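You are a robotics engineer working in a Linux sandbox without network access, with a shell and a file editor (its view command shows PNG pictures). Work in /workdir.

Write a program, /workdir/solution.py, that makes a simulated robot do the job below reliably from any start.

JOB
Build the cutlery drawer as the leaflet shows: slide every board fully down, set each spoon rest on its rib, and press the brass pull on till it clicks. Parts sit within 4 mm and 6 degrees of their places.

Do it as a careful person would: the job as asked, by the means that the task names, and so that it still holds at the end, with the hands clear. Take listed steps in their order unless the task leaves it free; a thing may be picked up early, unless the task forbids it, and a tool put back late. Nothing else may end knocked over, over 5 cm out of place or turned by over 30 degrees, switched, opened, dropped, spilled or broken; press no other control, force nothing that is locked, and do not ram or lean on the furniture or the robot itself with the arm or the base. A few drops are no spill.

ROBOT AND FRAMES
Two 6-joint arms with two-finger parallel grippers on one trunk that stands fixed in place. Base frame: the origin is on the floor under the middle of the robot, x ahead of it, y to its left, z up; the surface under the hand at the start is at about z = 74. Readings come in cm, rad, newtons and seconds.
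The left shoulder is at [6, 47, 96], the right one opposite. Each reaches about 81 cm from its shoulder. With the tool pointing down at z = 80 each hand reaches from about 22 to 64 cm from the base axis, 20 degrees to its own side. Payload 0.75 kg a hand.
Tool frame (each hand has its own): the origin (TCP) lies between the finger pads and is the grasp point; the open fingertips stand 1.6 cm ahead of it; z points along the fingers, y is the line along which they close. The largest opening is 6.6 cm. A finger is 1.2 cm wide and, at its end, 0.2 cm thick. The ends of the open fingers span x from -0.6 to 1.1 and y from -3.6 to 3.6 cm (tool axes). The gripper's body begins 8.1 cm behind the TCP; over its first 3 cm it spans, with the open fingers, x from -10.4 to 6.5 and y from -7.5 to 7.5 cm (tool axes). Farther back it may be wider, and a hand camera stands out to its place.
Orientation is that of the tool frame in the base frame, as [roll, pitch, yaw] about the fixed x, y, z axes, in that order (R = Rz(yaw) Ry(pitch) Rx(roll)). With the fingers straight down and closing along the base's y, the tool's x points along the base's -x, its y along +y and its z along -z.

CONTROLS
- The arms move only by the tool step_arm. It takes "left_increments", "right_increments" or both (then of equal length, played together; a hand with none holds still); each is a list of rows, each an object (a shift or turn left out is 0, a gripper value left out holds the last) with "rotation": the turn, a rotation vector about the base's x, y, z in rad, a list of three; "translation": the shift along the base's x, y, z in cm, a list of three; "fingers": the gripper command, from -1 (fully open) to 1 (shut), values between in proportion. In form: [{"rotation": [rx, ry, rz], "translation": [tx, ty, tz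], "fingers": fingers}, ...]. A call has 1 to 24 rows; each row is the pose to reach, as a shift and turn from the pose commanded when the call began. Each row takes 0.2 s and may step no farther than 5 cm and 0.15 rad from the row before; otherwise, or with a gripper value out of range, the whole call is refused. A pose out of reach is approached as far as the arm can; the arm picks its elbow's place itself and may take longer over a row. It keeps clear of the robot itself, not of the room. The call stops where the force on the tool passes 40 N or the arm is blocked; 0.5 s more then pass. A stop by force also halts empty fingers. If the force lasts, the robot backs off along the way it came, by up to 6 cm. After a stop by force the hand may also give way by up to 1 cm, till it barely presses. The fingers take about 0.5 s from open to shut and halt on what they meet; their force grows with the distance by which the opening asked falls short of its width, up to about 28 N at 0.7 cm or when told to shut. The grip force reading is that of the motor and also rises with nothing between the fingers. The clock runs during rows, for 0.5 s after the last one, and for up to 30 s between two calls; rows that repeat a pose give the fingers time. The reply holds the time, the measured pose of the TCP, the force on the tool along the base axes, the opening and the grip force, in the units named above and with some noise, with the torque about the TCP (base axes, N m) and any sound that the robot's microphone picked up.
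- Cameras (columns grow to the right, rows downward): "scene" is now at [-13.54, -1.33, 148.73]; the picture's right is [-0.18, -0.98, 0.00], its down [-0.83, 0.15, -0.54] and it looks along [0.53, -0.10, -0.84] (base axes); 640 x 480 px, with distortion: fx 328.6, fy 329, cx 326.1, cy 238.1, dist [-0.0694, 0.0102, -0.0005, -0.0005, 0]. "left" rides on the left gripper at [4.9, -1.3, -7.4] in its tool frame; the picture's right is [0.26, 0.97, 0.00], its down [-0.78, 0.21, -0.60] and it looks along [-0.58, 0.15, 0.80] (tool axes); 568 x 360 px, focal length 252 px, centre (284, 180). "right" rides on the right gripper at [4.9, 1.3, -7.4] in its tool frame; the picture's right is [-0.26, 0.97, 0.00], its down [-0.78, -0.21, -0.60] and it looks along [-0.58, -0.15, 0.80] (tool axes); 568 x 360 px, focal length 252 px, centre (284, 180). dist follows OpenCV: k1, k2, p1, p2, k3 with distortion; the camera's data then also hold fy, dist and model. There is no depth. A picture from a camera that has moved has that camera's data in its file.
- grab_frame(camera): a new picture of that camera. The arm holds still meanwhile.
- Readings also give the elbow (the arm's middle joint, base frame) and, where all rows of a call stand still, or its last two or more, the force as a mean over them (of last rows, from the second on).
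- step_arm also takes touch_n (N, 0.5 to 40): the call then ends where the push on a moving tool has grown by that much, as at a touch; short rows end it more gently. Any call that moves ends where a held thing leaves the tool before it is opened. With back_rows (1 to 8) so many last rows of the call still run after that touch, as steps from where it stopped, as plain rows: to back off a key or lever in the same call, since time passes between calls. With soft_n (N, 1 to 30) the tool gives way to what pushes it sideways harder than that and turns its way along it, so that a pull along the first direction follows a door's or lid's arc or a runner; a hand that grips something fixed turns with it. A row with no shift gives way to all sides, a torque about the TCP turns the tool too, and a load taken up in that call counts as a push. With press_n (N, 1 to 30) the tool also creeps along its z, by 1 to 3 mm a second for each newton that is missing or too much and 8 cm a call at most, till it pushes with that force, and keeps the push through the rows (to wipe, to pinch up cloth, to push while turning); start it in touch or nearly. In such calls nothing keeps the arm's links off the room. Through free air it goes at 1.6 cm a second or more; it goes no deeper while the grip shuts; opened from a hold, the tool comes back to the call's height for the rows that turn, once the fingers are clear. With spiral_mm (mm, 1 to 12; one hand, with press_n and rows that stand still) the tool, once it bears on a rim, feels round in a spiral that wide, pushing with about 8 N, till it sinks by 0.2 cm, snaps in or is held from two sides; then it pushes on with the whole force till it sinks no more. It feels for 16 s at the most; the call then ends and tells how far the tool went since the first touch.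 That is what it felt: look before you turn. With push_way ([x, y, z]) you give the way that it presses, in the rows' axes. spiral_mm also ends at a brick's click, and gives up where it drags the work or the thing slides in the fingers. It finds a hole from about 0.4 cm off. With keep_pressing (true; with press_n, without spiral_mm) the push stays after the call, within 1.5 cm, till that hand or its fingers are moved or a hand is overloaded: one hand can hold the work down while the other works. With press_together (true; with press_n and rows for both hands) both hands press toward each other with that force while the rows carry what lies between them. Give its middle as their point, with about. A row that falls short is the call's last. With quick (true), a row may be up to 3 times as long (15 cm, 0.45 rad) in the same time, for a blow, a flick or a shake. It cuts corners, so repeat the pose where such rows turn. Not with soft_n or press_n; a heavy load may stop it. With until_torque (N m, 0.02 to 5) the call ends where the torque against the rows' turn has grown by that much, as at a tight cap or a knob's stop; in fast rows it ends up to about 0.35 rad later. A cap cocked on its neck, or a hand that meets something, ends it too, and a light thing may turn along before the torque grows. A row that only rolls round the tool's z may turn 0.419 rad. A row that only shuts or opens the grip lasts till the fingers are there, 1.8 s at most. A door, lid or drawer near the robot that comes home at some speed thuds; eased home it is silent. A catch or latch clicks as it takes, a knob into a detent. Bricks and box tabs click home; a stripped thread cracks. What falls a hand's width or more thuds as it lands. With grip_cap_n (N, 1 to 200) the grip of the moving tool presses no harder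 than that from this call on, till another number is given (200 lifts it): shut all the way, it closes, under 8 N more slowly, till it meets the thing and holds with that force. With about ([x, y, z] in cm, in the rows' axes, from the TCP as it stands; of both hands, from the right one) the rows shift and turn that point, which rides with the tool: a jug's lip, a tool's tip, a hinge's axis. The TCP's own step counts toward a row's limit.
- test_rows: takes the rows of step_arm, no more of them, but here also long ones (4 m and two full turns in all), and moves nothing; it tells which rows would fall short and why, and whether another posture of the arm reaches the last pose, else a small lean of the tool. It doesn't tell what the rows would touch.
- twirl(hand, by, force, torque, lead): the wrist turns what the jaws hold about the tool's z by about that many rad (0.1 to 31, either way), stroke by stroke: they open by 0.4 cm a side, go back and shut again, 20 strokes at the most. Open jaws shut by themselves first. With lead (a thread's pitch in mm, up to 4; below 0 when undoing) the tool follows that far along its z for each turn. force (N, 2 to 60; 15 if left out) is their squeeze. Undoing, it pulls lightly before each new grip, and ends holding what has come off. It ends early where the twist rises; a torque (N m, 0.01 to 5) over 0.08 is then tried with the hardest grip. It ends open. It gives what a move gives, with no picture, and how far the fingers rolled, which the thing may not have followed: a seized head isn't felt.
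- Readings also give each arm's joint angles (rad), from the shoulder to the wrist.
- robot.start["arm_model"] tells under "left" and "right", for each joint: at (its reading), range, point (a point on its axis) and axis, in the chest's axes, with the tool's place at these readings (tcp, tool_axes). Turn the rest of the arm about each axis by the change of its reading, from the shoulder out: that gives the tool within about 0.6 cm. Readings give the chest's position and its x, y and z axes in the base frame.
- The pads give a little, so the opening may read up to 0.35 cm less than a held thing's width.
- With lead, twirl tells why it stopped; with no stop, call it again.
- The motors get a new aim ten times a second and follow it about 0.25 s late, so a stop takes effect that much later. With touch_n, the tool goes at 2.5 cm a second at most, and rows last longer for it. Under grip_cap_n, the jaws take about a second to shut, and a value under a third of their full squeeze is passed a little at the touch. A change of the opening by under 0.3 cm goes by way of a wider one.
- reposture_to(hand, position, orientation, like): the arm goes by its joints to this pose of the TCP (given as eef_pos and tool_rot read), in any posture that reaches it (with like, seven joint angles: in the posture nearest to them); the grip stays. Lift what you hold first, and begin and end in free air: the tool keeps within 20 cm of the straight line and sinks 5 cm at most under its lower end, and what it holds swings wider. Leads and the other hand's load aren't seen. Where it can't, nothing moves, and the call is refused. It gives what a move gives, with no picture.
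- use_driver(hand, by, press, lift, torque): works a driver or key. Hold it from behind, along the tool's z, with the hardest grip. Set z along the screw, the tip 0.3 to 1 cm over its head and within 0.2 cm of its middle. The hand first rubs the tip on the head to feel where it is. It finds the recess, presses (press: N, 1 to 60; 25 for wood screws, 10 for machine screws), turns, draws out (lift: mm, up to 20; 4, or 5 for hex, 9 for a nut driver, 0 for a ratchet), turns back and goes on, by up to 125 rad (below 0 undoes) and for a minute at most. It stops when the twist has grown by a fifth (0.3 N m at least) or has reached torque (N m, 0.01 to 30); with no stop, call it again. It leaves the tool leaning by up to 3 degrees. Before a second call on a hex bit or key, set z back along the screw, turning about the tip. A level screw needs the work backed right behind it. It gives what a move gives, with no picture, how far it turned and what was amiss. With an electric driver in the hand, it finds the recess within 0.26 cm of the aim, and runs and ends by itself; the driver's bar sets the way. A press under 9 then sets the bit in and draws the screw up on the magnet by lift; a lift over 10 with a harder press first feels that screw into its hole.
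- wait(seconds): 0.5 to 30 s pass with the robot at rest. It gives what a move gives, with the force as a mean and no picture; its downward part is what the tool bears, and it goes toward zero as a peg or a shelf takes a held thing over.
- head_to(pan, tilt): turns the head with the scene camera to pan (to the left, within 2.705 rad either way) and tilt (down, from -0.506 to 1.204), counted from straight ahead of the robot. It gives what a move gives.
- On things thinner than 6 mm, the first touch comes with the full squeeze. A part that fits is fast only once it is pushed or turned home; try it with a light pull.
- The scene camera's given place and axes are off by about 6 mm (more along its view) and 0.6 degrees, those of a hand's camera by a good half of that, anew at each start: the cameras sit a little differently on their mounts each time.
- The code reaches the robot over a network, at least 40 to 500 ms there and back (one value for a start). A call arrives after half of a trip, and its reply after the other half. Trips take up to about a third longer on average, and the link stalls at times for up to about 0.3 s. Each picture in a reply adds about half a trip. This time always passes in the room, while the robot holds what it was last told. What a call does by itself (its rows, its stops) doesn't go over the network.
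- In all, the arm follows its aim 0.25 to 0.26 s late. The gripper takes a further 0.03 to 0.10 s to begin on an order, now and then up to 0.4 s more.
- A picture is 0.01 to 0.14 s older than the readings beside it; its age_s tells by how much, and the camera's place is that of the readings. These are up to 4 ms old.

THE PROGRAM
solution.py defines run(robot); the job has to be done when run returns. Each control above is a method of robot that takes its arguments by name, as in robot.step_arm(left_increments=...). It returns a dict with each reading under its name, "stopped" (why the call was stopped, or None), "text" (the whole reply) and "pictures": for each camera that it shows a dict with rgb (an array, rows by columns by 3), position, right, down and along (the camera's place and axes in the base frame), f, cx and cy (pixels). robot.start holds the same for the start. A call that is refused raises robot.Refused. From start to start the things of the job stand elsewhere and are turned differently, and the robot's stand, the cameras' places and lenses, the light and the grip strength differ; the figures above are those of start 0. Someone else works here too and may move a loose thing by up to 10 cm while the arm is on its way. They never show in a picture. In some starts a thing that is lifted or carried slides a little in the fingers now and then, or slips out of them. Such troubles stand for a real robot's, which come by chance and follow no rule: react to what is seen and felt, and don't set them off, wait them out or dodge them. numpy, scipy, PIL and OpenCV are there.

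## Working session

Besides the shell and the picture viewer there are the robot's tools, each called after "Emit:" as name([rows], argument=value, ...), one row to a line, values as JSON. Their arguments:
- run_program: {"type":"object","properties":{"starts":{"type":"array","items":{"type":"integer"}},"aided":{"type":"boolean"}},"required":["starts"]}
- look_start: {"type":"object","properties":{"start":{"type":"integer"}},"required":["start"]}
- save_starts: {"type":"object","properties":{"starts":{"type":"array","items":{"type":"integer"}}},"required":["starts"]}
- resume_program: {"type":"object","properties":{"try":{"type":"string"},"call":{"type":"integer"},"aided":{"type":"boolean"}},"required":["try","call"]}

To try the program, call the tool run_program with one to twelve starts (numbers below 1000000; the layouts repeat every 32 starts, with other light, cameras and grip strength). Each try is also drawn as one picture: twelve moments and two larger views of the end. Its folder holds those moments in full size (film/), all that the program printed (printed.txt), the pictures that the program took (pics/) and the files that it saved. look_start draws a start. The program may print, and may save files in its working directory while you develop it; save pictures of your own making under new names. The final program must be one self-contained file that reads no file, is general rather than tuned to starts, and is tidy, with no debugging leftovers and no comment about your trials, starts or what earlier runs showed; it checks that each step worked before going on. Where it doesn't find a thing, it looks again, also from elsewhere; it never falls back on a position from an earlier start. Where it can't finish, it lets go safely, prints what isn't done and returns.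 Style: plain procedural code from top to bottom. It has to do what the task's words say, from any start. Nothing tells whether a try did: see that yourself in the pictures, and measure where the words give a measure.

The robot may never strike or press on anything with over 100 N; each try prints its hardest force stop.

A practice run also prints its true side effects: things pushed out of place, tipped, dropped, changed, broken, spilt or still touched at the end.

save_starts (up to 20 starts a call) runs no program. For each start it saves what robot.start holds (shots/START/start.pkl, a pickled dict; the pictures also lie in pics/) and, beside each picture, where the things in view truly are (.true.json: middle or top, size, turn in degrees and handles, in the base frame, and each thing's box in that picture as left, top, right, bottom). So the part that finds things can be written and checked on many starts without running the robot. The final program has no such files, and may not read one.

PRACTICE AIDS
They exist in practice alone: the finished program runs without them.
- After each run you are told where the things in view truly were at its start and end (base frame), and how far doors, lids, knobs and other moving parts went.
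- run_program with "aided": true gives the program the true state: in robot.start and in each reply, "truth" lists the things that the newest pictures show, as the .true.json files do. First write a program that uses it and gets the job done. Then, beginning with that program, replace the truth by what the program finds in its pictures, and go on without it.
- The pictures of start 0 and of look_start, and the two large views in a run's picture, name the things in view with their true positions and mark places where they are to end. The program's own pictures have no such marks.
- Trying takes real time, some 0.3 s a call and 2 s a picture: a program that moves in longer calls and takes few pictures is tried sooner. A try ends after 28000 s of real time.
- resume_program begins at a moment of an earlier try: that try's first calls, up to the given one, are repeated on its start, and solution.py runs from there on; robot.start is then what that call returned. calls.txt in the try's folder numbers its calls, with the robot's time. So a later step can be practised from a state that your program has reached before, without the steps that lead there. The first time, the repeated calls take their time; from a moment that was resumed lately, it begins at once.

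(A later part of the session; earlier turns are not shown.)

```bash
cd /workdir && cat src/e_track.py src/e_yfind.py src/j_survey.py
```

```text
# ------------------------------------------------------------------ following the things

FOUND, CLEAR = 0.52, 0.68      # share of its edges from which a thing counts as seen, and as seen well
FIXED = ('left rack', 'right rack', 'stand', 'leaflet')
RESTING = spread((1, 1, 0.02), (0.1, 0.1, 5))


def new_thing(kind):
    thing = add_frame(None, np.eye(4), np.full(6, 1e-4), kind)
    thing.seat, thing.home, thing.share, thing.sure = None, None, None, True
    return thing


def in_shell():
    return [W.shell] + [thing for thing in W.things if thing.parent is W.shell]


def allow_motion(thing, amount):
    """Allows for a motion of the thing: by an amount of 1 as from a touch, by 3 as from a push or a slide."""
    play = min(amount, 1)
    if thing in W.held.values():
        sigma = spread((0.07 * amount ** 2, 0.01 * play, 0.12 * amount ** 2), (0.25 * play, 3 * amount, 0.12 * play))
        loosen(thing, sigma, inv(thing.T) @ shift(z=1.35))
        loosen(thing.parent, play * spread(0.015, 0.1), shift(z=-15))
    elif thing.seat is not None:
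        half = thing.shape.high[0]
        fade(thing, thing.home, np.sqrt(1 - play ** 2), spread((0.13, 0.05, 0.02), (0.5, 1 / half, 3 / half)))
    elif thing.kind not in FIXED:
        loosen(thing, amount * RESTING / 2, upright=True)


def match(view, wanted):
    """Fits the things to a picture, with more freedom where they or the camera have moved. Tells whether it fitted."""
    start, best, weak = snapshot(), None, []
    for freedom, shaken in ((0, False), (1, False), (0, True), (3, False), (3, True)):
        if best and (freedom and not weak or shaken and (best.mean > CLEAR or view.name not in HANDS)):
            continue
        restore(start)
        for thing in weak:
            allow_motion(thing, freedom)
        if shaken:
            at = W.arm[view.name].at
            W.cov[at, at] += np.diag(JOINT_OFFSETS / 2) ** 2
        shares, mean = fit(view, wanted)
        score = sum(share or 0 for share in shares) + mean - 0.05 * np.sqrt(freedom) * (1 + len(weak)) - 0.15 * shaken
        if best is None or score > best.score:
            best = SimpleNamespace(score=score, shares=shares, mean=mean, state=snapshot())
        poor = [thing for thing, share in zip(wanted, best.shares) if thing.seat is None and thing is not W.held.get(view.name)
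                and share is not None and share < (FOUND + 0.08 if freedom else CLEAR)]
        weak += [thing for thing in poor if thing not in weak]
        if not poor and best.mean > CLEAR:
            break
    restore(best.state)
    for thing, share in zip(wanted, best.shares):
        thing.share = share
    if any(thing.share is not None and thing.share < FOUND - 0.1 * (thing not in weak) for thing in wanted):
        restore(start)
        seen = [thing for thing in wanted if is_seen(thing)]
        best.mean = fit(view, seen)[1] if seen else 0
    view.mean = best.mean
    if best.mean < FOUND + 0.08:
        restore(start)
        for thing in wanted:
            thing.share = thing.share and min(thing.share, FOUND - 0.01)
    return best.mean >= FOUND + 0.08


def look(camera, wanted=None):
    wanted = wanted or [thing for thing in W.things if thing.kind not in FIXED]
    for thing in wanted:
        allow_motion(thing, 0.05)
    return match(take_view(camera), wanted)


def is_seen(thing):
    return (thing.share or 0) >= FOUND


def fit_afresh(view, wanted, enough):
    """The best of several fits, for a camera whose pose is hardly known. Tells whether it has been taken."""
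    start, results = snapshot(), []
    for _ in range(8):
        restore(start)
        results.append((fit(view, wanted)[1], snapshot()))
        if results[-1][0] > enough + 0.12:
            break
    share, state = max(results, key=lambda result: result[0])
    restore(state if share > enough else start)
    return share > enough


# ------------------------------------------------------------------ finding the things

DIRECTIONS = 12


def pixel_grid(left, top, right, bottom, stride):
    return np.stack(np.meshgrid(np.arange(left, right, stride), np.arange(top, bottom, stride)), -1).astype(float)


def evidence(view):
    """How well each pixel suits an edge of each direction, each material, and all but each material.

    What is known to be something else, and the picture's border, speak neither for nor against."""
    light = np.log(view.image.mean(2) + 15)
    slope, maps = (cv2.Sobel(light, cv2.CV_32F, 1, 0) + 1j * cv2.Sobel(light, cv2.CV_32F, 0, 1)) / 8, []
    for k in range(DIRECTIONS):
        turned = slope * np.exp(-2j * np.pi * k / DIRECTIONS)
        contrast = 3 * np.maximum(turned.real - np.abs(turned.imag), 0).astype(np.float32)
        maps.append(cv2.dilate(contrast ** 2 / (contrast ** 2 + 0.008), np.ones((3, 3))))
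    maps = np.concatenate([maps, view.like.transpose(2, 0, 1), 1 - view.like.transpose(2, 0, 1)])
    grid = pixel_grid(0, 0, *view.size, 2)
    material = cast(bodies(), view.T[:3, 3], pixel_rays(view, grid.reshape(-1, 2)))[1].reshape(grid.shape[:2])
    known = cv2.resize((material != TABLE).astype(np.uint8), view.size, interpolation=cv2.INTER_NEAREST)
    known[[0, -1]] = known[:, [0, -1]] = 1
    known = cv2.dilate(known, np.ones((3, 3))) > 0
    for material in (BRASS, GREEN):
        maps[DIRECTIONS + material, known] = np.maximum(maps[DIRECTIONS + material, known], 0.3)
    plain = [k for k in range(len(maps)) if k - DIRECTIONS not in (BRASS, GREEN)]
    maps[plain] = np.where(known, 0.35, maps[plain])
    return maps


def template(view, scene):
    """Points on the bodies' edges, on their faces and round them, with the map of evidence that each should suit."""
    corners = project(view, np.vstack([carry(T, shape.outline) for _, shape, T in scene]))[0]
    low, high = corners.min(0), corners.max(0)
    stride = max(1.0, (high - low).max() / 40)
    S = edge_samples(view, scene, [None], 2.5 * stride)
    plain = (np.abs(S.sign) > 0.2) & ~np.isin(S.material, (BRASS, GREEN)).any(1)
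    heading = np.arctan2(S.normal[:, 1] * S.sign, S.normal[:, 0] * S.sign)[plain]
    alike = (np.cos(heading[:, None] - heading) ** 8).sum(1)
    groups = [(S.points[plain], np.round(heading * DIRECTIONS / 2 / np.pi).astype(int) % DIRECTIONS, alike ** -0.8)]
    grid = pixel_grid(*(low - 5 * stride), *(high + 5 * stride), stride)
    rays = pixel_rays(view, grid.reshape(-1, 2))
    distance, material, _, who = cast(scene, view.T[:3, 3], rays)
    points = view.T[:3, 3] + rays * (distance - 3 * (who < 0))[:, None]
    main = np.bincount(material[who >= 0], minlength=2)[1:].argmax() + 1
    if main in (GREEN, WALNUT, BRASS, PAPER) and (material == main).sum() > 0.15 * (who >= 0).sum():
        inside = material == main
        away = ndimage.distance_transform_edt(who.reshape(grid.shape[:2]) < 0).ravel()
        for chosen, index in ((inside, main), ((away > 1.2) & (away < 2.5), len(ALBEDO) + main)):
            chosen = W.random.permutation(np.flatnonzero(chosen))[:50]
            groups.append((points[chosen], np.full(len(chosen), DIRECTIONS + index), np.ones(len(chosen))))
    groups = [(points, index, weights / weights.sum()) for points, index, weights in groups if len(index) > 3]
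    points, index, weights = [np.concatenate(column) for column in zip(*groups)] or [None] * 3
    return (points, index, weights / len(groups)) if groups else None


def likely_poses(view, parts, turns, area, count):
    """The poses in the area (x, x, y, y) at which the parts, each a shape and a pose, best suit the picture."""
    view.T = place(W.camera[view.name])
    maps, middle, found = evidence(view), np.array([np.mean(area[:2]), np.mean(area[2:]), TABLE_Z]), []
    size = parts[0][0].radius
    stride = np.linalg.norm(middle - view.T[:3, 3]) / view.K[0, 0] * (1.6 if size < 5 else 2.5)
    shifts = np.pad(pixel_grid(*np.array(area)[[0, 2, 1, 3]], stride).reshape(-1, 2) - middle[:2], ((0, 0), (0, 1)))
    seen_shifts = (shifts @ view.T[:3, :3]).astype(np.float32)
    for turn in turns:
        T = shift(*middle) @ turn
        marks = template(view, [(None, shape, T @ within) for shape, within in parts])
        if marks is None:
            continue
        c = project(view, marks[0])[1].astype(np.float32)
        depth = np.maximum(c[:, 2] + seen_shifts[:, 2:], 1)
        u, v = [((c[:, a] + seen_shifts[:, a:a + 1]) / depth * view.K[a, a] + view.K[a, 2] + 0.5).clip(0, view.size[a] - 1)
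                for a in (0, 1)]
        score = maps[marks[1], v.astype(int), u.astype(int)] @ marks[2]
        for _ in range(count):
            best = score.argmax()
            found.append((score[best], shift(*shifts[best]) @ T))
            score[np.linalg.norm(shifts - shifts[best], axis=1) < 2] = 0
    chosen = []
    for score, T in sorted(found, key=lambda entry: -entry[0]):
        if len(chosen) < count and all(np.linalg.norm(offset(T, U) * [1, 1, 1, 3, 3, 3]) > 2.5 for _, U in chosen):
            chosen.append((score, T))
    return chosen


def headings(span, stride, middle=0, z=0.0):
    return [pose(rot_z(a), (0, 0, z)) for a in np.radians(middle + np.arange(-span / 2, span / 2, stride))]


def lose(thing):
    if thing in W.things:
        W.things.remove(thing)
    if thing not in W.missing:
        W.missing.append(thing)


def suppose(thing, view, T, play):
    """Takes it that the thing is where the camera sees T, within this play (cm, degrees) of its height and lean."""
    put(thing, W.camera[view.name], inv(view.T) @ T, spread(0.5, 15))
    loosen(thing, spread((0, 0, 6), 0), inv(T) @ along(T[:3, 3], view.T[:3, 3]))
    attach(thing, None)
    constrain(thing, None, T, spread((50, 50, play[0]), (play[1], play[1], min(15, 45 / thing.shape.radius))), upright=True)


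def find(thing, view, turns, area, play=(0.03, 0.2), least=0.6):
    """Searches the picture for the thing, and for a rack together with its boards. Tells whether it is there."""
    boards = [child for child in W.frames if child.parent is thing and thing.kind in RACK_SLOTS]
    lose(thing)
    candidates = likely_poses(view, [(thing.shape, np.eye(4))] + [(b.shape, b.T) for b in boards], turns, area, 5)
    known, start, results = W.things, snapshot(), []
    W.things = known + [thing] + boards
    for score, T in candidates:
        if score > max(candidates[0][0] - 0.1, 0.45):
            restore(start)
            view.T = place(W.camera[view.name])
            suppose(thing, view, T, play)
            share = fit(view, boards or [thing])[1] if thing.kind not in ('stand', 'leaflet') else score
            results.append(((min(share, 1.1) + score) / 2, snapshot()))
    thing.share, state = max(results + [(0, start)], key=lambda result: result[0])
    restore(state if thing.share > least else start)
    if thing.share > least:
        W.missing.remove(thing)
    else:
        W.things = known
    return thing.share > least


def resting(kind, upright):
    """The ways in which a part can stand on the table, or else lie on it."""
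    shape, turns = SHAPES[kind], []
    for R in [np.eye(3)] if upright else [rot_x(QUARTER), rot_x(-QUARTER), rot_x(np.pi), rot_y(QUARTER), rot_y(-QUARTER)]:
        corners = (shape.outline - shape.middle) @ R.T
        if upright or np.ptp(corners[:, 2]) < 2.2 * np.ptp(corners[:, :2], axis=0).min():
            span = 180 if upright and kind in EITHER_WAY else 360
            turns += [T @ pose(R, (0, 0, -corners[:, 2].min())) @ shift(*-shape.middle)
                      for T in headings(span, min(15, 80 / shape.radius))]
    return turns


def around(point, reach):
    return point[0] - reach, point[0] + reach, point[1] - reach, point[1] + reach


def table_edge(view):
    """From how far ahead the table is seen."""
    grid = pixel_grid(18, -45, 45, 45, 0.5)
    u, v = project(view, np.dstack([grid, np.full(grid.shape[:2], TABLE_Z)]))[0].astype(np.float32).transpose(2, 0, 1)
    table = cv2.remap(view.like[..., TABLE], u, v, cv2.INTER_LINEAR).mean(0)
    return grid[0, np.argmax(table > 0.6 * table.max()), 0]


# ------------------------------------------------------------------ getting to know the scene

WHOLE_TABLE = (20, 76, -68, 46)
PLAY = {'pull': (0.5, 3), 'front': (0.3, 0.5)}                      # these may stand on something


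def aim_head():
    W.robot.head_to(pan=-0.15, tilt=0.9)
    picture = W.robot.grab_frame(camera='scene')['pictures']['scene']
    put(W.camera['scene'], None, camera_pose(picture), SCENE_MOUNT)
    return make_view('scene', picture['rgb'])


def list_things():
    W.shell = new_thing('shell')
    W.missing = [W.shell]
    for kind, slots in RACK_SLOTS.items():
        W.missing.append(new_thing(kind))
        for board, y in slots:
            put(new_thing(board), W.missing[-1], shift(0, y, 0.6), spread((0.3, 0.06, 0.03), (1, 0.1, 0.3)))
    W.missing += [new_thing(kind) for kind in ['leaflet', 'front', 'pull', 'stand'] + ['spoon rest'] * 4]


def search(thing, view, area=WHOLE_TABLE, upright=True):
    """Searches a picture for a thing, in the ways in which it may stand."""
    kind = thing.kind
    if kind in RACK_SLOTS:
        return find(thing, view, headings(12, 3), (30, 62, 8, 50) if kind == 'left rack' else (30, 62, -55, -12))
    if kind == 'leaflet':
        return find(thing, view, [T @ LEAFLET_LEAN for T in headings(36, 3, -90)], (58, 84, -24, 18), (0.3, 2), 0.45)
    if kind == 'stand':
        return find(thing, view, headings(30, 10), (20, 45, -45, -20), least=0.62)
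    thing.sure = upright and kind in EITHER_WAY + ('shell',)
    return find(thing, view, resting(kind, upright), area, PLAY.get(kind, (0.03, 0.2)) if upright else (0.5, 6))


def peer(hand, point, distances, liking, margin=3):
    """Takes a picture of a point from the clear posture that is liked best."""
    joints = viewpoints(hand, np.array([point]), distances, 200)
    joints = joints[arm_room(hand, joints) > margin] if len(joints) else joints
    for q in sorted(joints, key=liking, reverse=True)[:4]:
        if travel(hand, q, 6.6):
            return take_view(hand)
    return None


def calibrate_arm(hand):
    """Finds the offsets of an arm's joints from looks at the things, with the forearm rolled this way and that."""
    wanted, done = [thing for thing in W.things if thing.kind not in FIXED and thing.sure], 0
    point = place(W.shell)[:3, 3] * [1, 0.5, 1] - [0, 10 * MIRROR[hand], 0]
    for _ in range(7):
        roll = (0, 1, -1)[done]
        view = peer(hand, point, (30, 44), lambda q: np.log(1 + len(edges_in_view(hand, q, wanted)[2].uv)) - abs(q[3] - roll), 7)
        done += view is not None and fit_afresh(view, wanted, 0.66)
        if done == 3:
            break
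    park(hand)
    return done > 0


def inspect(thing):
    """Looks at a thing from close by, till two looks agree on how it is turned."""
    hand, seen = 'left' if place(thing)[1, 3] > 5 else 'right', []
    upright = place(thing)[2, 2] > 0.85
    for _ in range(5):
        T = place(thing)
        point, axis = carry(T, thing.shape.middle), T[:3, int(thing.shape.radius > 5)]

        def liking(q):
            sight = point - (tool_at(hand, q) @ W.camera[hand].T)[:3, 3]
            count = len(edges_in_view(hand, q, [thing])[2].uv)
            return np.log(1 + count) + 1.5 * min(abs(sight @ axis) / np.linalg.norm(sight), 0.7) + W.random.normal() * 0.25

        view = peer(hand, point, np.array([13, 22]) + thing.shape.radius, liking)
        if view is None or not search(thing, view, around(point, 5), upright):
            break
        if any(np.linalg.norm(offset(U, place(thing)) * [1, 1, 1, 4, 4, 4]) < 1.5 for U in seen):
            thing.sure = True
            break
        seen.append(place(thing))
    park(hand)
    return thing.sure


def survey():
    for hand in HANDS:
        fit_afresh(make_view(hand, W.robot.start['pictures'][hand]['rgb']), [W.hand[hand]], 0.78)
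    for hand in HANDS:
        park(hand)
    view = aim_head()
    W.table_edge = table_edge(view)
    list_things()
    for thing in list(W.missing):
        search(thing, view)
    return W.shell in W.things and all([calibrate_arm(hand) for hand in HANDS])
```

```bash
cd /workdir && cat src/f_motion.py src/g_plan.py
```

```text
# ------------------------------------------------------------------ room to move
# Hands, arms and loads are sets of spheres (x, y, z, radius); the things are boxes.

def hand_spheres(hand, opening):
    spheres = [(5.9, 1.5 * MIRROR[hand], -8, 1.7)] + [(x, 0, -12.6, 3.0) for x in (-4, -6.3, -8.6)]
    spheres += [(x, y, -9.5, 1.8) for x in (-1.1, 1.3) for y in np.linspace(-6, 6, 6)]
    spheres += [(0, 0, z, 3.7) for z in (-13, -17, -21)]
    for back in (0.15, 0.5, 0.95, 1.5, 2.2, 3.0, 4.0, 5.2, 6.6, 8.2):
        radius = 0.1 + 0.17 * back
        for x in np.linspace(radius - 0.35 - 0.33 * min(back, 7), 0.8 + 0.21 * back - radius, 3):
            spheres += [(x, s * (opening / 2 + 0.09 * back + radius), 1.62 - back, radius) for s in (-1, 1)]
    return np.array(spheres)


def moved(T, spheres):
    """The spheres at one or many poses."""
    points = spheres[:, :3] @ np.swapaxes(T[..., :3, :3], -1, -2) + T[..., None, :3, 3]
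    return np.concatenate([points, np.broadcast_to(spheres[:, 3:], points.shape[:-1] + (1,))], -1)


def arm_spheres(hand, joints):
    """Spheres of the arm, the hand and what it holds, for a list of postures."""
    riding, load = hand_spheres(hand, W.opening[hand]), W.held[hand]
    if load:
        riding = np.vstack([riding, np.pad(carry(load.T, load.shape.outline), ((0, 0), (0, 1)))])
    tool, elbow, wrist = [np.array(x) for x in zip(*[links(hand, q)[:3] for q in joints])]
    limbs = [a + (elbow - a) * share for a in (wrist, shoulder(hand)) for share in np.linspace(0.15, 1, 6)]
    return np.concatenate([moved(tool, riding), np.pad(np.stack(limbs, 1), ((0, 0), (0, 0), (0, 1)), constant_values=4.5)], 1)


def box_distance(points, low, high):
    beyond = np.maximum(low - points, points - high)
    return np.sqrt((np.maximum(beyond, 0) ** 2).sum(-1)) + np.minimum(beyond.max(-1), 0)


def obstacles(but=()):
    standing = [thing for thing in W.things if thing not in but and thing not in W.held.values()]
    return [(thing.shape, place(thing)) for thing in standing] + [(PLATE, np.eye(4))]


def room(spheres, things, floor=TABLE_Z):
    """For each set of spheres, its least distance from the table and from the things."""
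    points, radius = spheres[..., :3], spheres[..., 3]
    gap = points[..., 2] - floor
    for shape, T in things:
        local = (points - T[:3, 3]) @ T[:3, :3]
        distance = box_distance(local, shape.low, shape.high)
        near = distance - radius < 3
        distance[near] = box_distance(local[near][:, None], shape.boxes[:, :, 0], shape.boxes[:, :, 1]).min(1)
        gap = np.minimum(gap, distance)
    return (gap - radius).min(-1)


def apart(spheres, others):
    """For each set of spheres, its least distance from the others; an arm's place is less sure than a thing's."""
    others = others[(others[:, 3] > 1) | (np.arange(len(others)) % 3 == 0)]
    return np.array([(cdist(s[:, :3], others[:, :3]) - s[:, 3:] - others[:, 3]).min() for s in spheres]) - 1.5


def arm_room(hand, joints):
    spheres, other = arm_spheres(hand, joints), OTHER[hand]
    return np.minimum(room(spheres, obstacles()), apart(spheres, arm_spheres(other, [true_joints(other)])[0]))


# ------------------------------------------------------------------ moving

def finger_command(opening):
    return float(np.clip(1 - opening / 3.3, -1, 1))


def step(hand, rows, **options):
    read(W.robot.step_arm(**{hand + '_increments': rows}, **options))
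    return not W.reply['stopped'] and 'out of reach' not in W.reply['text']


def send(hand, aims, opening=None, **options):
    """Commands the tool through these poses, a row or more for each. Tells whether it ran to the end."""
    poses = [W.aim[hand]]
    for T in aims:
        start, way = poses[-1], offset(poses[-1], T)
        count = int(max(np.linalg.norm(way[:3]) / 4.5, np.linalg.norm(way[3:]) / 0.135)) + 1
        poses += [between(start, T, (k + 1) / count) for k in range(count)]
    poses = poses[1:]
    while poses:
        start, rows = W.aim[hand], []
        for T in poses[:24]:
            turn = rotvec(T[:3, :3] @ start[:3, :3].T)
            if np.linalg.norm(turn) > 1.5:
                break
            rows.append({'translation': (T[:3, 3] - start[:3, 3]).tolist(), 'rotation': turn.tolist()})
            if opening is not None:
                rows[-1]['fingers'] = finger_command(opening)
        if not step(hand, rows, **options):
            W.aim[hand] = tool_at(hand, W.q[hand] + W.friction[hand][:, 0])
            return False
        W.aim[hand], poses = poses[len(rows) - 1], poses[len(rows):]
    return True


def learn_friction(hand, behind, direction, distance):
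    """Takes in by how much the joints that have just moved are behind their commands."""
    drift = np.stack([np.full(6, 0.015), DEAD_BAND / 4], 1) ** 2 * (distance + 0.005)
    cov, H = W.friction_cov[hand] + drift[:, None] * np.eye(2), np.stack([np.abs(direction), direction], 1)
    reach = (cov @ H[:, :, None])[..., 0]
    gain = reach / ((reach * H).sum(1) + 0.0015 ** 2)[:, None]
    W.friction[hand] += gain * np.clip(behind - (W.friction[hand] * H).sum(1), -0.03, 0.03)[:, None]
    W.friction[hand][:, 1] = W.friction[hand][:, 1].clip(DEAD_BAND / 3, DEAD_BAND * 2)
    W.friction_cov[hand] = cov - gain[:, :, None] * reach[:, None]


def drive(hand, path, opening=None, free=True):
    """Leads the joints along the path, with commands that allow for their sag and friction; in free air it learns these.

    Small steps of the command are followed only roughly, so it ends with a twitch of the last joint. After that
    the big joints are relieved, or they would creep on."""
    (sag, band), start, path = W.friction[hand].T, W.q[hand], np.array(path) - W.arm[hand].T
    path = np.vstack([path, path[-1], path[-1] + [0, 0, 0, 0, 0, 0.03], path[-1]])
    lead, commands = np.zeros(6), []
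    for before, goal in zip(np.vstack([start, path]), path):
        lead = np.clip(lead + 6 * (goal - before), -band, band)
        commands.append(goal + sag + lead)
    if not send(hand, [tool_at(hand, q) for q in commands + [commands[-1] - lead * [1, 1, 1, 0, 0, 0]]], opening):
        return False
    gone = W.q[hand] - start
    direction = np.where(np.abs(lead) > 0.95 * band, np.sign(lead), np.sign(gone) * (np.abs(gone) > 0.003))
    learn_friction(hand, commands[-1] - W.q[hand], direction * free, np.linalg.norm(gone))
    return True


def paced(hand, corners, pace):
    """Postures, one a row, along straight joint moves between the corners, easing in and out."""
    dense = np.vstack([np.linspace(a, b, 12, endpoint=False) for a, b in zip(corners, corners[1:])] + [corners[-1]])
    tools = [tool_at(hand, q) for q in dense]
    steps = np.array([offset(a, b) for a, b in zip(tools, tools[1:])])
    length = np.r_[0, np.cumsum(np.max([np.linalg.norm(steps[:, :3], axis=1) / 4, np.linalg.norm(steps[:, 3:], axis=1) / 0.125,
                                        np.abs(np.diff(dense, axis=0)).max(1) / 0.14], 0) + 1e-9)]
    count = int(length[-1] / pace) + 3
    speed = np.minimum(np.minimum(np.arange(count) + 1, count - np.arange(count)), 3.0)
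    return np.array([np.interp(np.cumsum(speed) / speed.sum() * length[-1], length, joint) for joint in dense.T]).T


def raised(q, angle):
    return np.clip(q + angle * np.array([0, -1, 0, 0, np.cos(q[3]), 0]), JOINT_LOW, JOINT_HIGH)


def above(hand, T, height):
    """A posture with the hand about this high over T."""
    straight = max([z for z in np.linspace(0, height, 8) if joints_for(hand, shift(z=z) @ T)[1] > 0], default=0)
    return raised(joints_for(hand, shift(z=straight) @ T)[0], (height - straight) / 50)


def in_the_clear(hand, postures, ends):
    """Which postures keep their distance; near the ends of a way they need not keep more than these do."""
    needed = np.min([np.abs(postures - q).max(1) * 6 + gap - 0.3 for q, gap in ends], 0)
    return arm_room(hand, postures) > np.minimum(needed, 2.5)


def route(hand, goal):
    """Corners of a joint path to the goal that keeps clear of everything, or None."""
    start = true_joints(hand)
    ends = list(zip((start, goal), arm_room(hand, [start, goal])))
    if ends[1][1] < 0:
        return None
    stops = [raised(q, angle) for q in (start, goal) for angle in (0.1, 0.25, 0.45)] + [PARKED]
    stops += [above(hand, tool_at(hand, q), height) for q in (start, goal) for height in (4, 9)]
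    for q in (start, goal, (start + goal) / 2):
        stops += [raised(q + W.random.normal(size=6) * [0.25, 0.15, 0.3, 0.2, 0.3, 0.5], 0.2) for _ in range(14)]
    stops = np.array(stops)
    stops = np.vstack([start, goal, stops[in_the_clear(hand, stops, ends)]])
    length, tested = cdist(stops, stops, w=[2, 3, 2, 1, 1, 0.5]) + 0.1, set()
    for _ in range(120):
        before, path = dijkstra(length, indices=0, return_predecessors=True)[1], [1]
        while before[path[0]] >= 0:
            path.insert(0, before[path[0]])
        for leg in sorted(set(zip(path, path[1:])) - tested):
            if not in_the_clear(hand, paced(hand, stops[list(leg)], 0.5), ends).all():
                length[leg] = length[leg[::-1]] = 0
                break
            tested.add(leg)
        else:
            return stops[path] if len(path) > 1 else None
    return None


def travel(hand, goal, opening=None):
    """Takes the arm to a posture, sending the other one away if it is in the way."""
    if np.abs(goal - true_joints(hand)).max() < 0.03:
        return True
    corners, other = route(hand, goal), OTHER[hand]
    if corners is None and not W.held[other] and route(other, PARKED) is not None:
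        park(other)
        corners = route(hand, goal)
    return corners is not None and drive(hand, paced(hand, corners, 0.75 if W.held[hand] else 1.0), opening)


def park(hand):
    """Takes the arm out of the way. There the robot is told the pose outright, so that its command is known exactly."""
    if np.abs(PARKED - true_joints(hand)).max() > 0.1 and travel(hand, PARKED):
        T = tool_at(hand, PARKED)
        angles = np.array([np.arctan2(T[2, 1], T[2, 2]), -np.arcsin(T[2, 0]), yaw_of(T)])
        read(W.robot.reposture_to(hand=hand, position=T[:3, 3].tolist(), orientation=angles.tolist(),
                                  like=np.insert(PARKED, 2, 0).tolist()))
        W.aim[hand], W.friction[hand][:, 0] = T, SAG


def joints_to(hand, frame, T, q=None):
    """The posture, near the present one, that brings the hand or what it holds to T."""
    return joints_near(hand, T @ inv(place_in(frame, W.arm[hand])), true_joints(hand) if q is None else q)


def line(hand, frame, T, stride):
    """Postures that take the hand or what it holds straight to T, by about stride a row."""
    start, path = place(frame), [true_joints(hand)]
    way = offset(start, T)
    count = int(max(np.linalg.norm(way[:3]), 20 * np.linalg.norm(way[3:])) / stride) + 1
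    for k in range(count):
        path.append(joints_to(hand, frame, between(start, T, (k + 1) / count), path[-1]))
    return path[1:]


def glide(hand, frame, T, stride=1.0, opening=None, free=True):
    return drive(hand, line(hand, frame, T, stride), opening, free)


def settle(hand, frame, T, tolerance, tries=4):
    """Brings the hand or what it holds to T within the tolerance. Where it can, it uses the wrist, which sticks least."""
    for _ in range(tries):
        now, q = place(frame), true_joints(hand)
        miss = offset(now, T) / tolerance
        if np.abs(miss).max() < 1:
            return True
        J = np.kron(np.eye(2), now[:3, :3].T) @ joint_twists(hand, q, now[:3, 3]) / tolerance[:, None]
        turn = np.linalg.lstsq(J[:, 3:], miss, rcond=None)[0]
        if np.abs(miss - J[:, 3:] @ turn).max() < 0.85:
            drive(hand, [q + np.r_[0, 0, 0, turn]])
        else:
            drive(hand, line(hand, frame, T, 0.5))
    return np.abs(offset(place(frame), T) / tolerance).max() < 1


def set_fingers(hand, opening):
    step(hand, [{'fingers': finger_command(opening)}] * 2)


# ------------------------------------------------------------------ what goes where, and by which grip

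SEATS = {                      # in the shell's frame, in the order of the leaflet
    'end board': [flat(END_X[0], 0, QUARTER, FLOOR_Z), flat(END_X[1], 0, -QUARTER, FLOOR_Z)],
    'long divider': [flat(LONG_X, y, 0, FLOOR_Z) for y in LONG_Y],
    'cross divider': [flat(x, 0, QUARTER, FLOOR_Z) for x in CROSS_X],
    'spoon rest': [flat(RIB_X, y, QUARTER, FLOOR_Z) for y in RIB_Y],
    'front': [flat(18.2, 0, QUARTER, 0.3)],
    'pull': [flat(18.2, 0, QUARTER, 7.02)]}
EITHER_WAY = ('cross divider', 'spoon rest')
ENTRY = {'end board': 6.1, 'long divider': 6.1, 'cross divider': 6.1, 'spoon rest': 4.8, 'front': 3.1, 'pull': 1.4}
GRIP_SPOTS = {                 # x of the spots, their y and heights, the width there, and the opening that comes to it
    'shell': ((-12.5, -7, -2, 1, 6.7, 12.4), 11.29, (6.0,), 1.22, 3.8),
    'end board': ((-2.7, -1.7, 1.7, 2.7), 0, (4.2, 5.0), 0.9, 2.5),
    'long divider': ((-6, -3, 0, 2, 7), 0, (3.4, 4.2), 0.6, 2.3),
    'cross divider': ((-2.73, 2.73), 0, (3.6, 4.3), 0.6, 2.3),
    'spoon rest': ((0,), 0, (2.2, 2.6), 2.4, 4.4),
    'front': ((-4, 0, 4), 0, (7.2, 7.9), 1.5, 3.3),
    'pull': ((0,), -1, (2.2,), 4.0, 5.8)}


def grips(kind):
    """Tool poses in the thing's frame, and what speaks against each."""
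    spots, y, heights, _, _ = GRIP_SPOTS[kind]
    choices = list(itertools.product(spots, (y, -y) if kind == 'shell' else (y,), heights, (1, -1), range(-36, 37, 9)))
    poses = [pose(rot_y(np.radians(lean)) @ np.diag([-side, side, -1]), (x, y, z + 1.6 * np.cos(np.radians(lean)) - 1.6))
             for x, y, z, side, lean in choices]
    return np.array(poses), np.array([(lean / 27) ** 2 + 0.08 * abs(x) + 2 * (z - heights[0]) for x, _, z, _, lean in choices])


def ease_at(hand, tools, lift):
    """How well the hand reaches these poses and those above them; the robot won't go close to its own plate."""
    ease = np.minimum(joints_for(hand, tools)[1], joints_for(hand, shift(z=lift) @ tools)[1] + 0.3)
    return np.minimum(ease, tools[..., 0, 3] - 22)


def pick_quality(hand, part):
    """For each grip: how good it is to pick the part up with; below 0 it can't be done."""
    tools = place(part) @ grips(part.kind)[0]
    spheres = hand_spheres(hand, GRIP_SPOTS[part.kind][4])
    gap = np.min([room(moved(shift(z=z) @ tools, spheres), obstacles(but=[part])) for z in (0, 1.5, 3, 5)], 0)
    return np.minimum(ease_at(hand, tools, 3.5), 10 * (gap - 0.15))


def ways_to_seat(part, seat):
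    """The hands, grips and turns by which the part can be picked up and let go in this seat, wherever the shell stands."""
    ways, (poses, costs) = [], grips(part.kind)
    built = [(thing.shape, place_in(thing, W.shell)) for thing in in_shell() if thing is not part]
    for hand in HANDS:
        quality = pick_quality(hand, part)
        spheres = hand_spheres(hand, GRIP_SPOTS[part.kind][3] + 0.8)
        for turn in (0, np.pi) if part.kind in EITHER_WAY else (0,):
            goal = SEATS[part.kind][seat] @ pose(rot_z(turn))
            clear = room(moved(goal @ poses, spheres), built, 0) > 0.25
            ways += [SimpleNamespace(part=part, seat=seat, goal=goal, hand=hand, grip=poses[k], cost=costs[k],
                                     quality=quality[k]) for k in np.flatnonzero(clear & (quality > 0))]
    return ways


def worth(way, shells):
    """How good a way is with the shell at each of these poses; below 0 it can't be done."""
    ease = np.minimum(ease_at(way.hand, shells @ (way.goal @ way.grip), ENTRY[way.part.kind] + 1), way.quality)
    return np.where(ease > 0, 3 + 2 * np.sqrt(np.clip(ease, 0, 4)) - way.cost, -1)


def open_jobs():
    """For each step of the leaflet that isn't done: the kind of part, its free seats, and the parts still to go in."""
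    jobs = []
    for kind, seats in SEATS.items():
        parts = [thing for thing in W.things if thing.kind == kind]
        free = [seat for seat in range(len(seats)) if seat not in [part.seat for part in parts]]
        if free:
            jobs.append((kind, free, [part for part in parts if part.seat is None]))
    return jobs


def best_way():
    """The best way to go on with the shell where it stands, or None."""
    _, seats, parts = open_jobs()[0]
    ways = [way for part in parts for seat in seats for way in ways_to_seat(part, seat)]
    values = [worth(way, place(W.shell)) for way in ways]
    return ways[np.argmax(values)] if ways and max(values) > 0 else None


# ------------------------------------------------------------------ where the shell should stand

CELL_TURN = np.radians(5)


def shell_routes():
    """The poses to which the shell can be slid, how long the way is, and for each the pose before it on the way."""
    origin, free = np.array([0.0, -60.0]), np.ones((200, 240), np.uint8)
    free[:37] = 0
    others = np.vstack([carry(T, shape.outline) for shape, T in obstacles(but=in_shell())[:-1]])
    others = others[others[:, 2] < TABLE_Z + 9]
    free[tuple(np.clip(np.round((others[:, :2] - origin) * 2).astype(int), 0, (199, 239)).T)] = 0
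    distance = cv2.distanceTransform(free, cv2.DIST_L2, 5) / 2
    start = place(W.shell)
    rim = np.vstack([carry(place_in(thing, W.shell), thing.shape.outline) for thing in in_shell()])[:, :2]
    corners = cv2.boxPoints(cv2.minAreaRect(rim.astype(np.float32)))
    rim = np.vstack([np.linspace(corners[k - 1], corners[k], 24, endpoint=False) for k in range(4)])
    xs = start[0, 3] + np.arange(np.floor(28 - start[0, 3]), np.ceil(66 - start[0, 3]))
    ys = start[1, 3] + np.arange(np.floor(-28 - start[1, 3]), np.ceil(22 - start[1, 3]))
    X, Y, A = np.meshgrid(xs, ys, yaw_of(start) + CELL_TURN * np.arange(72), indexing='ij')
    gap = np.full(X.shape, 9.0)
    for u, v in rim:
        i = np.round((X + u * np.cos(A[0, 0]) - v * np.sin(A[0, 0]) - origin[0]) * 2).astype(int)
        j = np.round((Y + u * np.sin(A[0, 0]) + v * np.cos(A[0, 0]) - origin[1]) * 2).astype(int)
        gap = np.minimum(gap, distance[i.clip(0, 199), j.clip(0, 239)])
    first = np.abs(xs - start[0, 3]).argmin(), np.abs(ys - start[1, 3]).argmin(), 0
    near = (np.hypot(X - X[first], Y - Y[first]) < 2.5) & (np.abs(wrap(A - A[first])) < 0.1)
    usable = near | ((gap > 0.7) & (X > min(W.table_edge + 7, X[first])))
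    number = np.where(usable, np.cumsum(usable).reshape(usable.shape) - 1, -1)
    padded = np.pad(np.pad(number, ((1, 1), (1, 1), (0, 0)), constant_values=-1), ((0, 0), (0, 0), (1, 1)), 'wrap')
    sources, targets, lengths = [], [], []
    for i, j, k in itertools.product(range(3), repeat=3):
        beside = padded[i:i + len(xs), j:j + len(ys), k:k + 72][usable]
        length = np.linalg.norm([i - 1, j - 1, 1.5 * (k - 1)]) * (1 + 3 / (gap[usable] + 0.2) ** 2)
        sources.append(np.flatnonzero(beside >= 0))
        targets.append(beside[beside >= 0])
        lengths.append(length[beside >= 0])
    graph = sparse.csr_matrix((np.concatenate(lengths), (np.concatenate(sources), np.concatenate(targets))))
    length, before = dijkstra(graph, indices=number[first], return_predecessors=True)
    poses = np.array([flat(*cell) for cell in zip(X[usable], Y[usable], A[usable])])
    return poses, np.where(gap[usable] > 1, length, np.inf), before


def better_shell_path():
    """The way to the pose in which the most of the next parts can go in."""
    poses, length, before = shell_routes()
    cells = np.flatnonzero(np.isfinite(length))
    cells = W.random.permutation(cells)[:3000]
    score, going = -0.03 * length[cells], np.ones(len(cells), bool)
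    for number, (kind, seats, parts) in enumerate(open_jobs()):
        values = []
        for seat in seats:
            ways = sorted((way for part in parts for way in ways_to_seat(part, seat)), key=lambda way: way.quality)
            ways = {(way.hand, *(way.goal @ way.grip).round(2).ravel()): way for way in ways}
            value = np.max([worth(way, poses[cells]) for way in ways.values()] + [np.full(len(cells), -1)], 0)
            values.append(np.where((poses[cells] @ SEATS[kind][seat])[:, 0, 3] > W.table_edge, value, -1))
        score += going * np.maximum(values, 0).sum(0) / (1 + 0.3 * number)
        if number == 0:
            score[np.max(values, 0) < 0] = -np.inf
        going &= np.min(values, 0) > 0
    if not len(cells) or not np.isfinite(score.max()):
        return None
    path = [cells[score.argmax()]]
    while before[path[-1]] >= 0:
        path.append(before[path[-1]])
    return poses[path[::-1]]


def hold_on_shell(path):
    """The hand and grip that take the shell farthest along the path with the least twist, and how far that is."""
    (poses, costs), options = grips('shell'), []
    built = [(thing.shape, place_in(thing, W.shell)) for thing in in_shell()[1:]]
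    tools = path[:, None] @ poses
    ahead = np.array([offset(T, path[min(k + 3, len(path) - 1)]) for k, T in enumerate(path)])[:, None]
    lever = poses[:, 0, 3] * ahead[..., 1] - poses[:, 1, 3] * ahead[..., 0]
    torque = np.abs(120 * ahead[..., 5] - lever) / (np.linalg.norm(ahead * [1, 1, 0, 0, 0, 11], axis=-1) + 1e-6)
    for hand in HANDS:
        spheres = hand_spheres(hand, GRIP_SPOTS['shell'][4])
        good = (joints_for(hand, tools)[1] > 1.2) & (room(moved(poses, spheres), built, 0) > 0.3)
        good[0] &= ease_at(hand, tools[0], 3.5) > 0.3
        for k in range(0, len(path), 3):
            good[k, good[k]] = room(moved(tools[k, good[k]], spheres), obstacles(but=in_shell())) > 0.5
        good = good.cumprod(0)
        score = (good * np.clip(1.3 - torque / 12, 0.1, 1)).sum(0) - costs
        options += [(score[k], hand, poses[k], good[:, k].sum() - 1) for k in np.flatnonzero(good.sum(0) > 1)]
    return max(options, key=lambda option: option[0])[1:] if options else None


# ------------------------------------------------------------------ where to look from

def viewpoints(hand, spots, distances, most=120):
    """Postures, clear of everything, from which the hand's camera faces one of the spots."""
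    count, lens = 15 * most, W.lens[hand]
    heading, drop = W.random.uniform(-np.pi, np.pi, count), W.random.uniform(0.35, 1.45, count)
    sight = np.c_[np.cos(heading) * np.cos(drop), np.sin(heading) * np.cos(drop), -np.sin(drop)]
    eyes = spots[W.random.integers(len(spots), size=count)] - sight * W.random.uniform(*distances, (count, 1))
    raise_aim = rot_x(np.arctan(-0.5 * lens.K[1, 2] / lens.K[1, 1]))
    cameras = np.array([pose(rot_z(a) @ rot_y(QUARTER + b) @ rot_z(roll) @ raise_aim, eye)
                        for a, b, roll, eye in zip(heading, drop, W.random.uniform(-np.pi, np.pi, count), eyes)])
    return usable(hand, cameras @ inv(place_in(W.camera[hand], W.arm[hand])), most)


def usable(hand, tools, most):
    joints, ease = joints_for(hand, tools)
    joints = joints[(ease > 1) & (np.abs(joints[:, 3]) < 1.7)][:most]
    return joints[arm_room(hand, joints) > 3] if len(joints) else joints


def edges_in_view(hand, q, wanted):
    now, W.q[hand] = W.q[hand], q - W.arm[hand].T
    view = SimpleNamespace(name=hand, K=W.lens[hand].K, size=W.lens[hand].size, T=place(W.camera[hand]))
    scene = bodies()
    W.q[hand] = now
    return view, scene, edge_samples(view, scene, wanted, 9.0)


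def expected_doubt(hand, q, part, prior):
    """How unsure the part's ends would still be, relative to the shell, after a picture from this posture."""
    view, scene, S = edges_in_view(hand, q, [part] + in_shell())
    G = sample_twists(view, S) @ adjoint(place(part))
    J = np.c_[G * (S.body == [body[0] for body in scene].index(part))[:, None], G]
    information = J.T @ (J * sample_weights(view, S, np.where(np.abs(S.sign) > 0.25, 1.5, 0.15))[:, None])
    information[:6, :6] += np.linalg.inv(prior)
    information[6:, 6:] += np.diag(spread(0.5, 1) ** -2)
    half = part.shape.high[0]
    return np.sqrt(np.diag(np.linalg.inv(information))[:6] @ np.array([1.3, 1.3, 1, 2, half, 1.3 * half]) ** 2)


def watch(hand, part, anew=False):
    """Takes the hand to where its camera best shows how the part lies in the shell."""
    if W.opening[hand] < 6:
        set_fingers(hand, 6.6)
    now, J = true_joints(hand), twist_in(part, W.shell)
    prior = 2 * J @ W.cov @ J.T + np.diag(spread(0.1, (0.3, 1.5, 0.3)) ** 2)
    ends = carry(place(part), [(x * part.shape.high[0], 0, 1) for x in (-0.8, -0.3, 0.3, 0.8)])
    joints, options = viewpoints(hand, ends, (14, 32), 160)[:45], []
    if not anew and arm_room(hand, [now])[0] > 3:
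        options.append((0.9 * expected_doubt(hand, now, part, prior), now))
    for _ in range(2):
        for q in joints:
            if not anew or np.linalg.norm(offset(tool_at(hand, now), tool_at(hand, q))[:3]) > 8:
                options.append((expected_doubt(hand, q, part, prior) * (1 + 0.05 * np.abs(q - now).max()), q))
        options.sort(key=lambda option: option[0])
        nearby = [tool_at(hand, q) @ nudge(W.random.normal(size=6) * spread(2.5, 9)) for _, q in options[:4] * 12]
        joints = usable(hand, np.array(nearby), 48)[:20] if nearby else []
    return any(route(hand, q) is not None and travel(hand, q) for _, q in options[:6])
```

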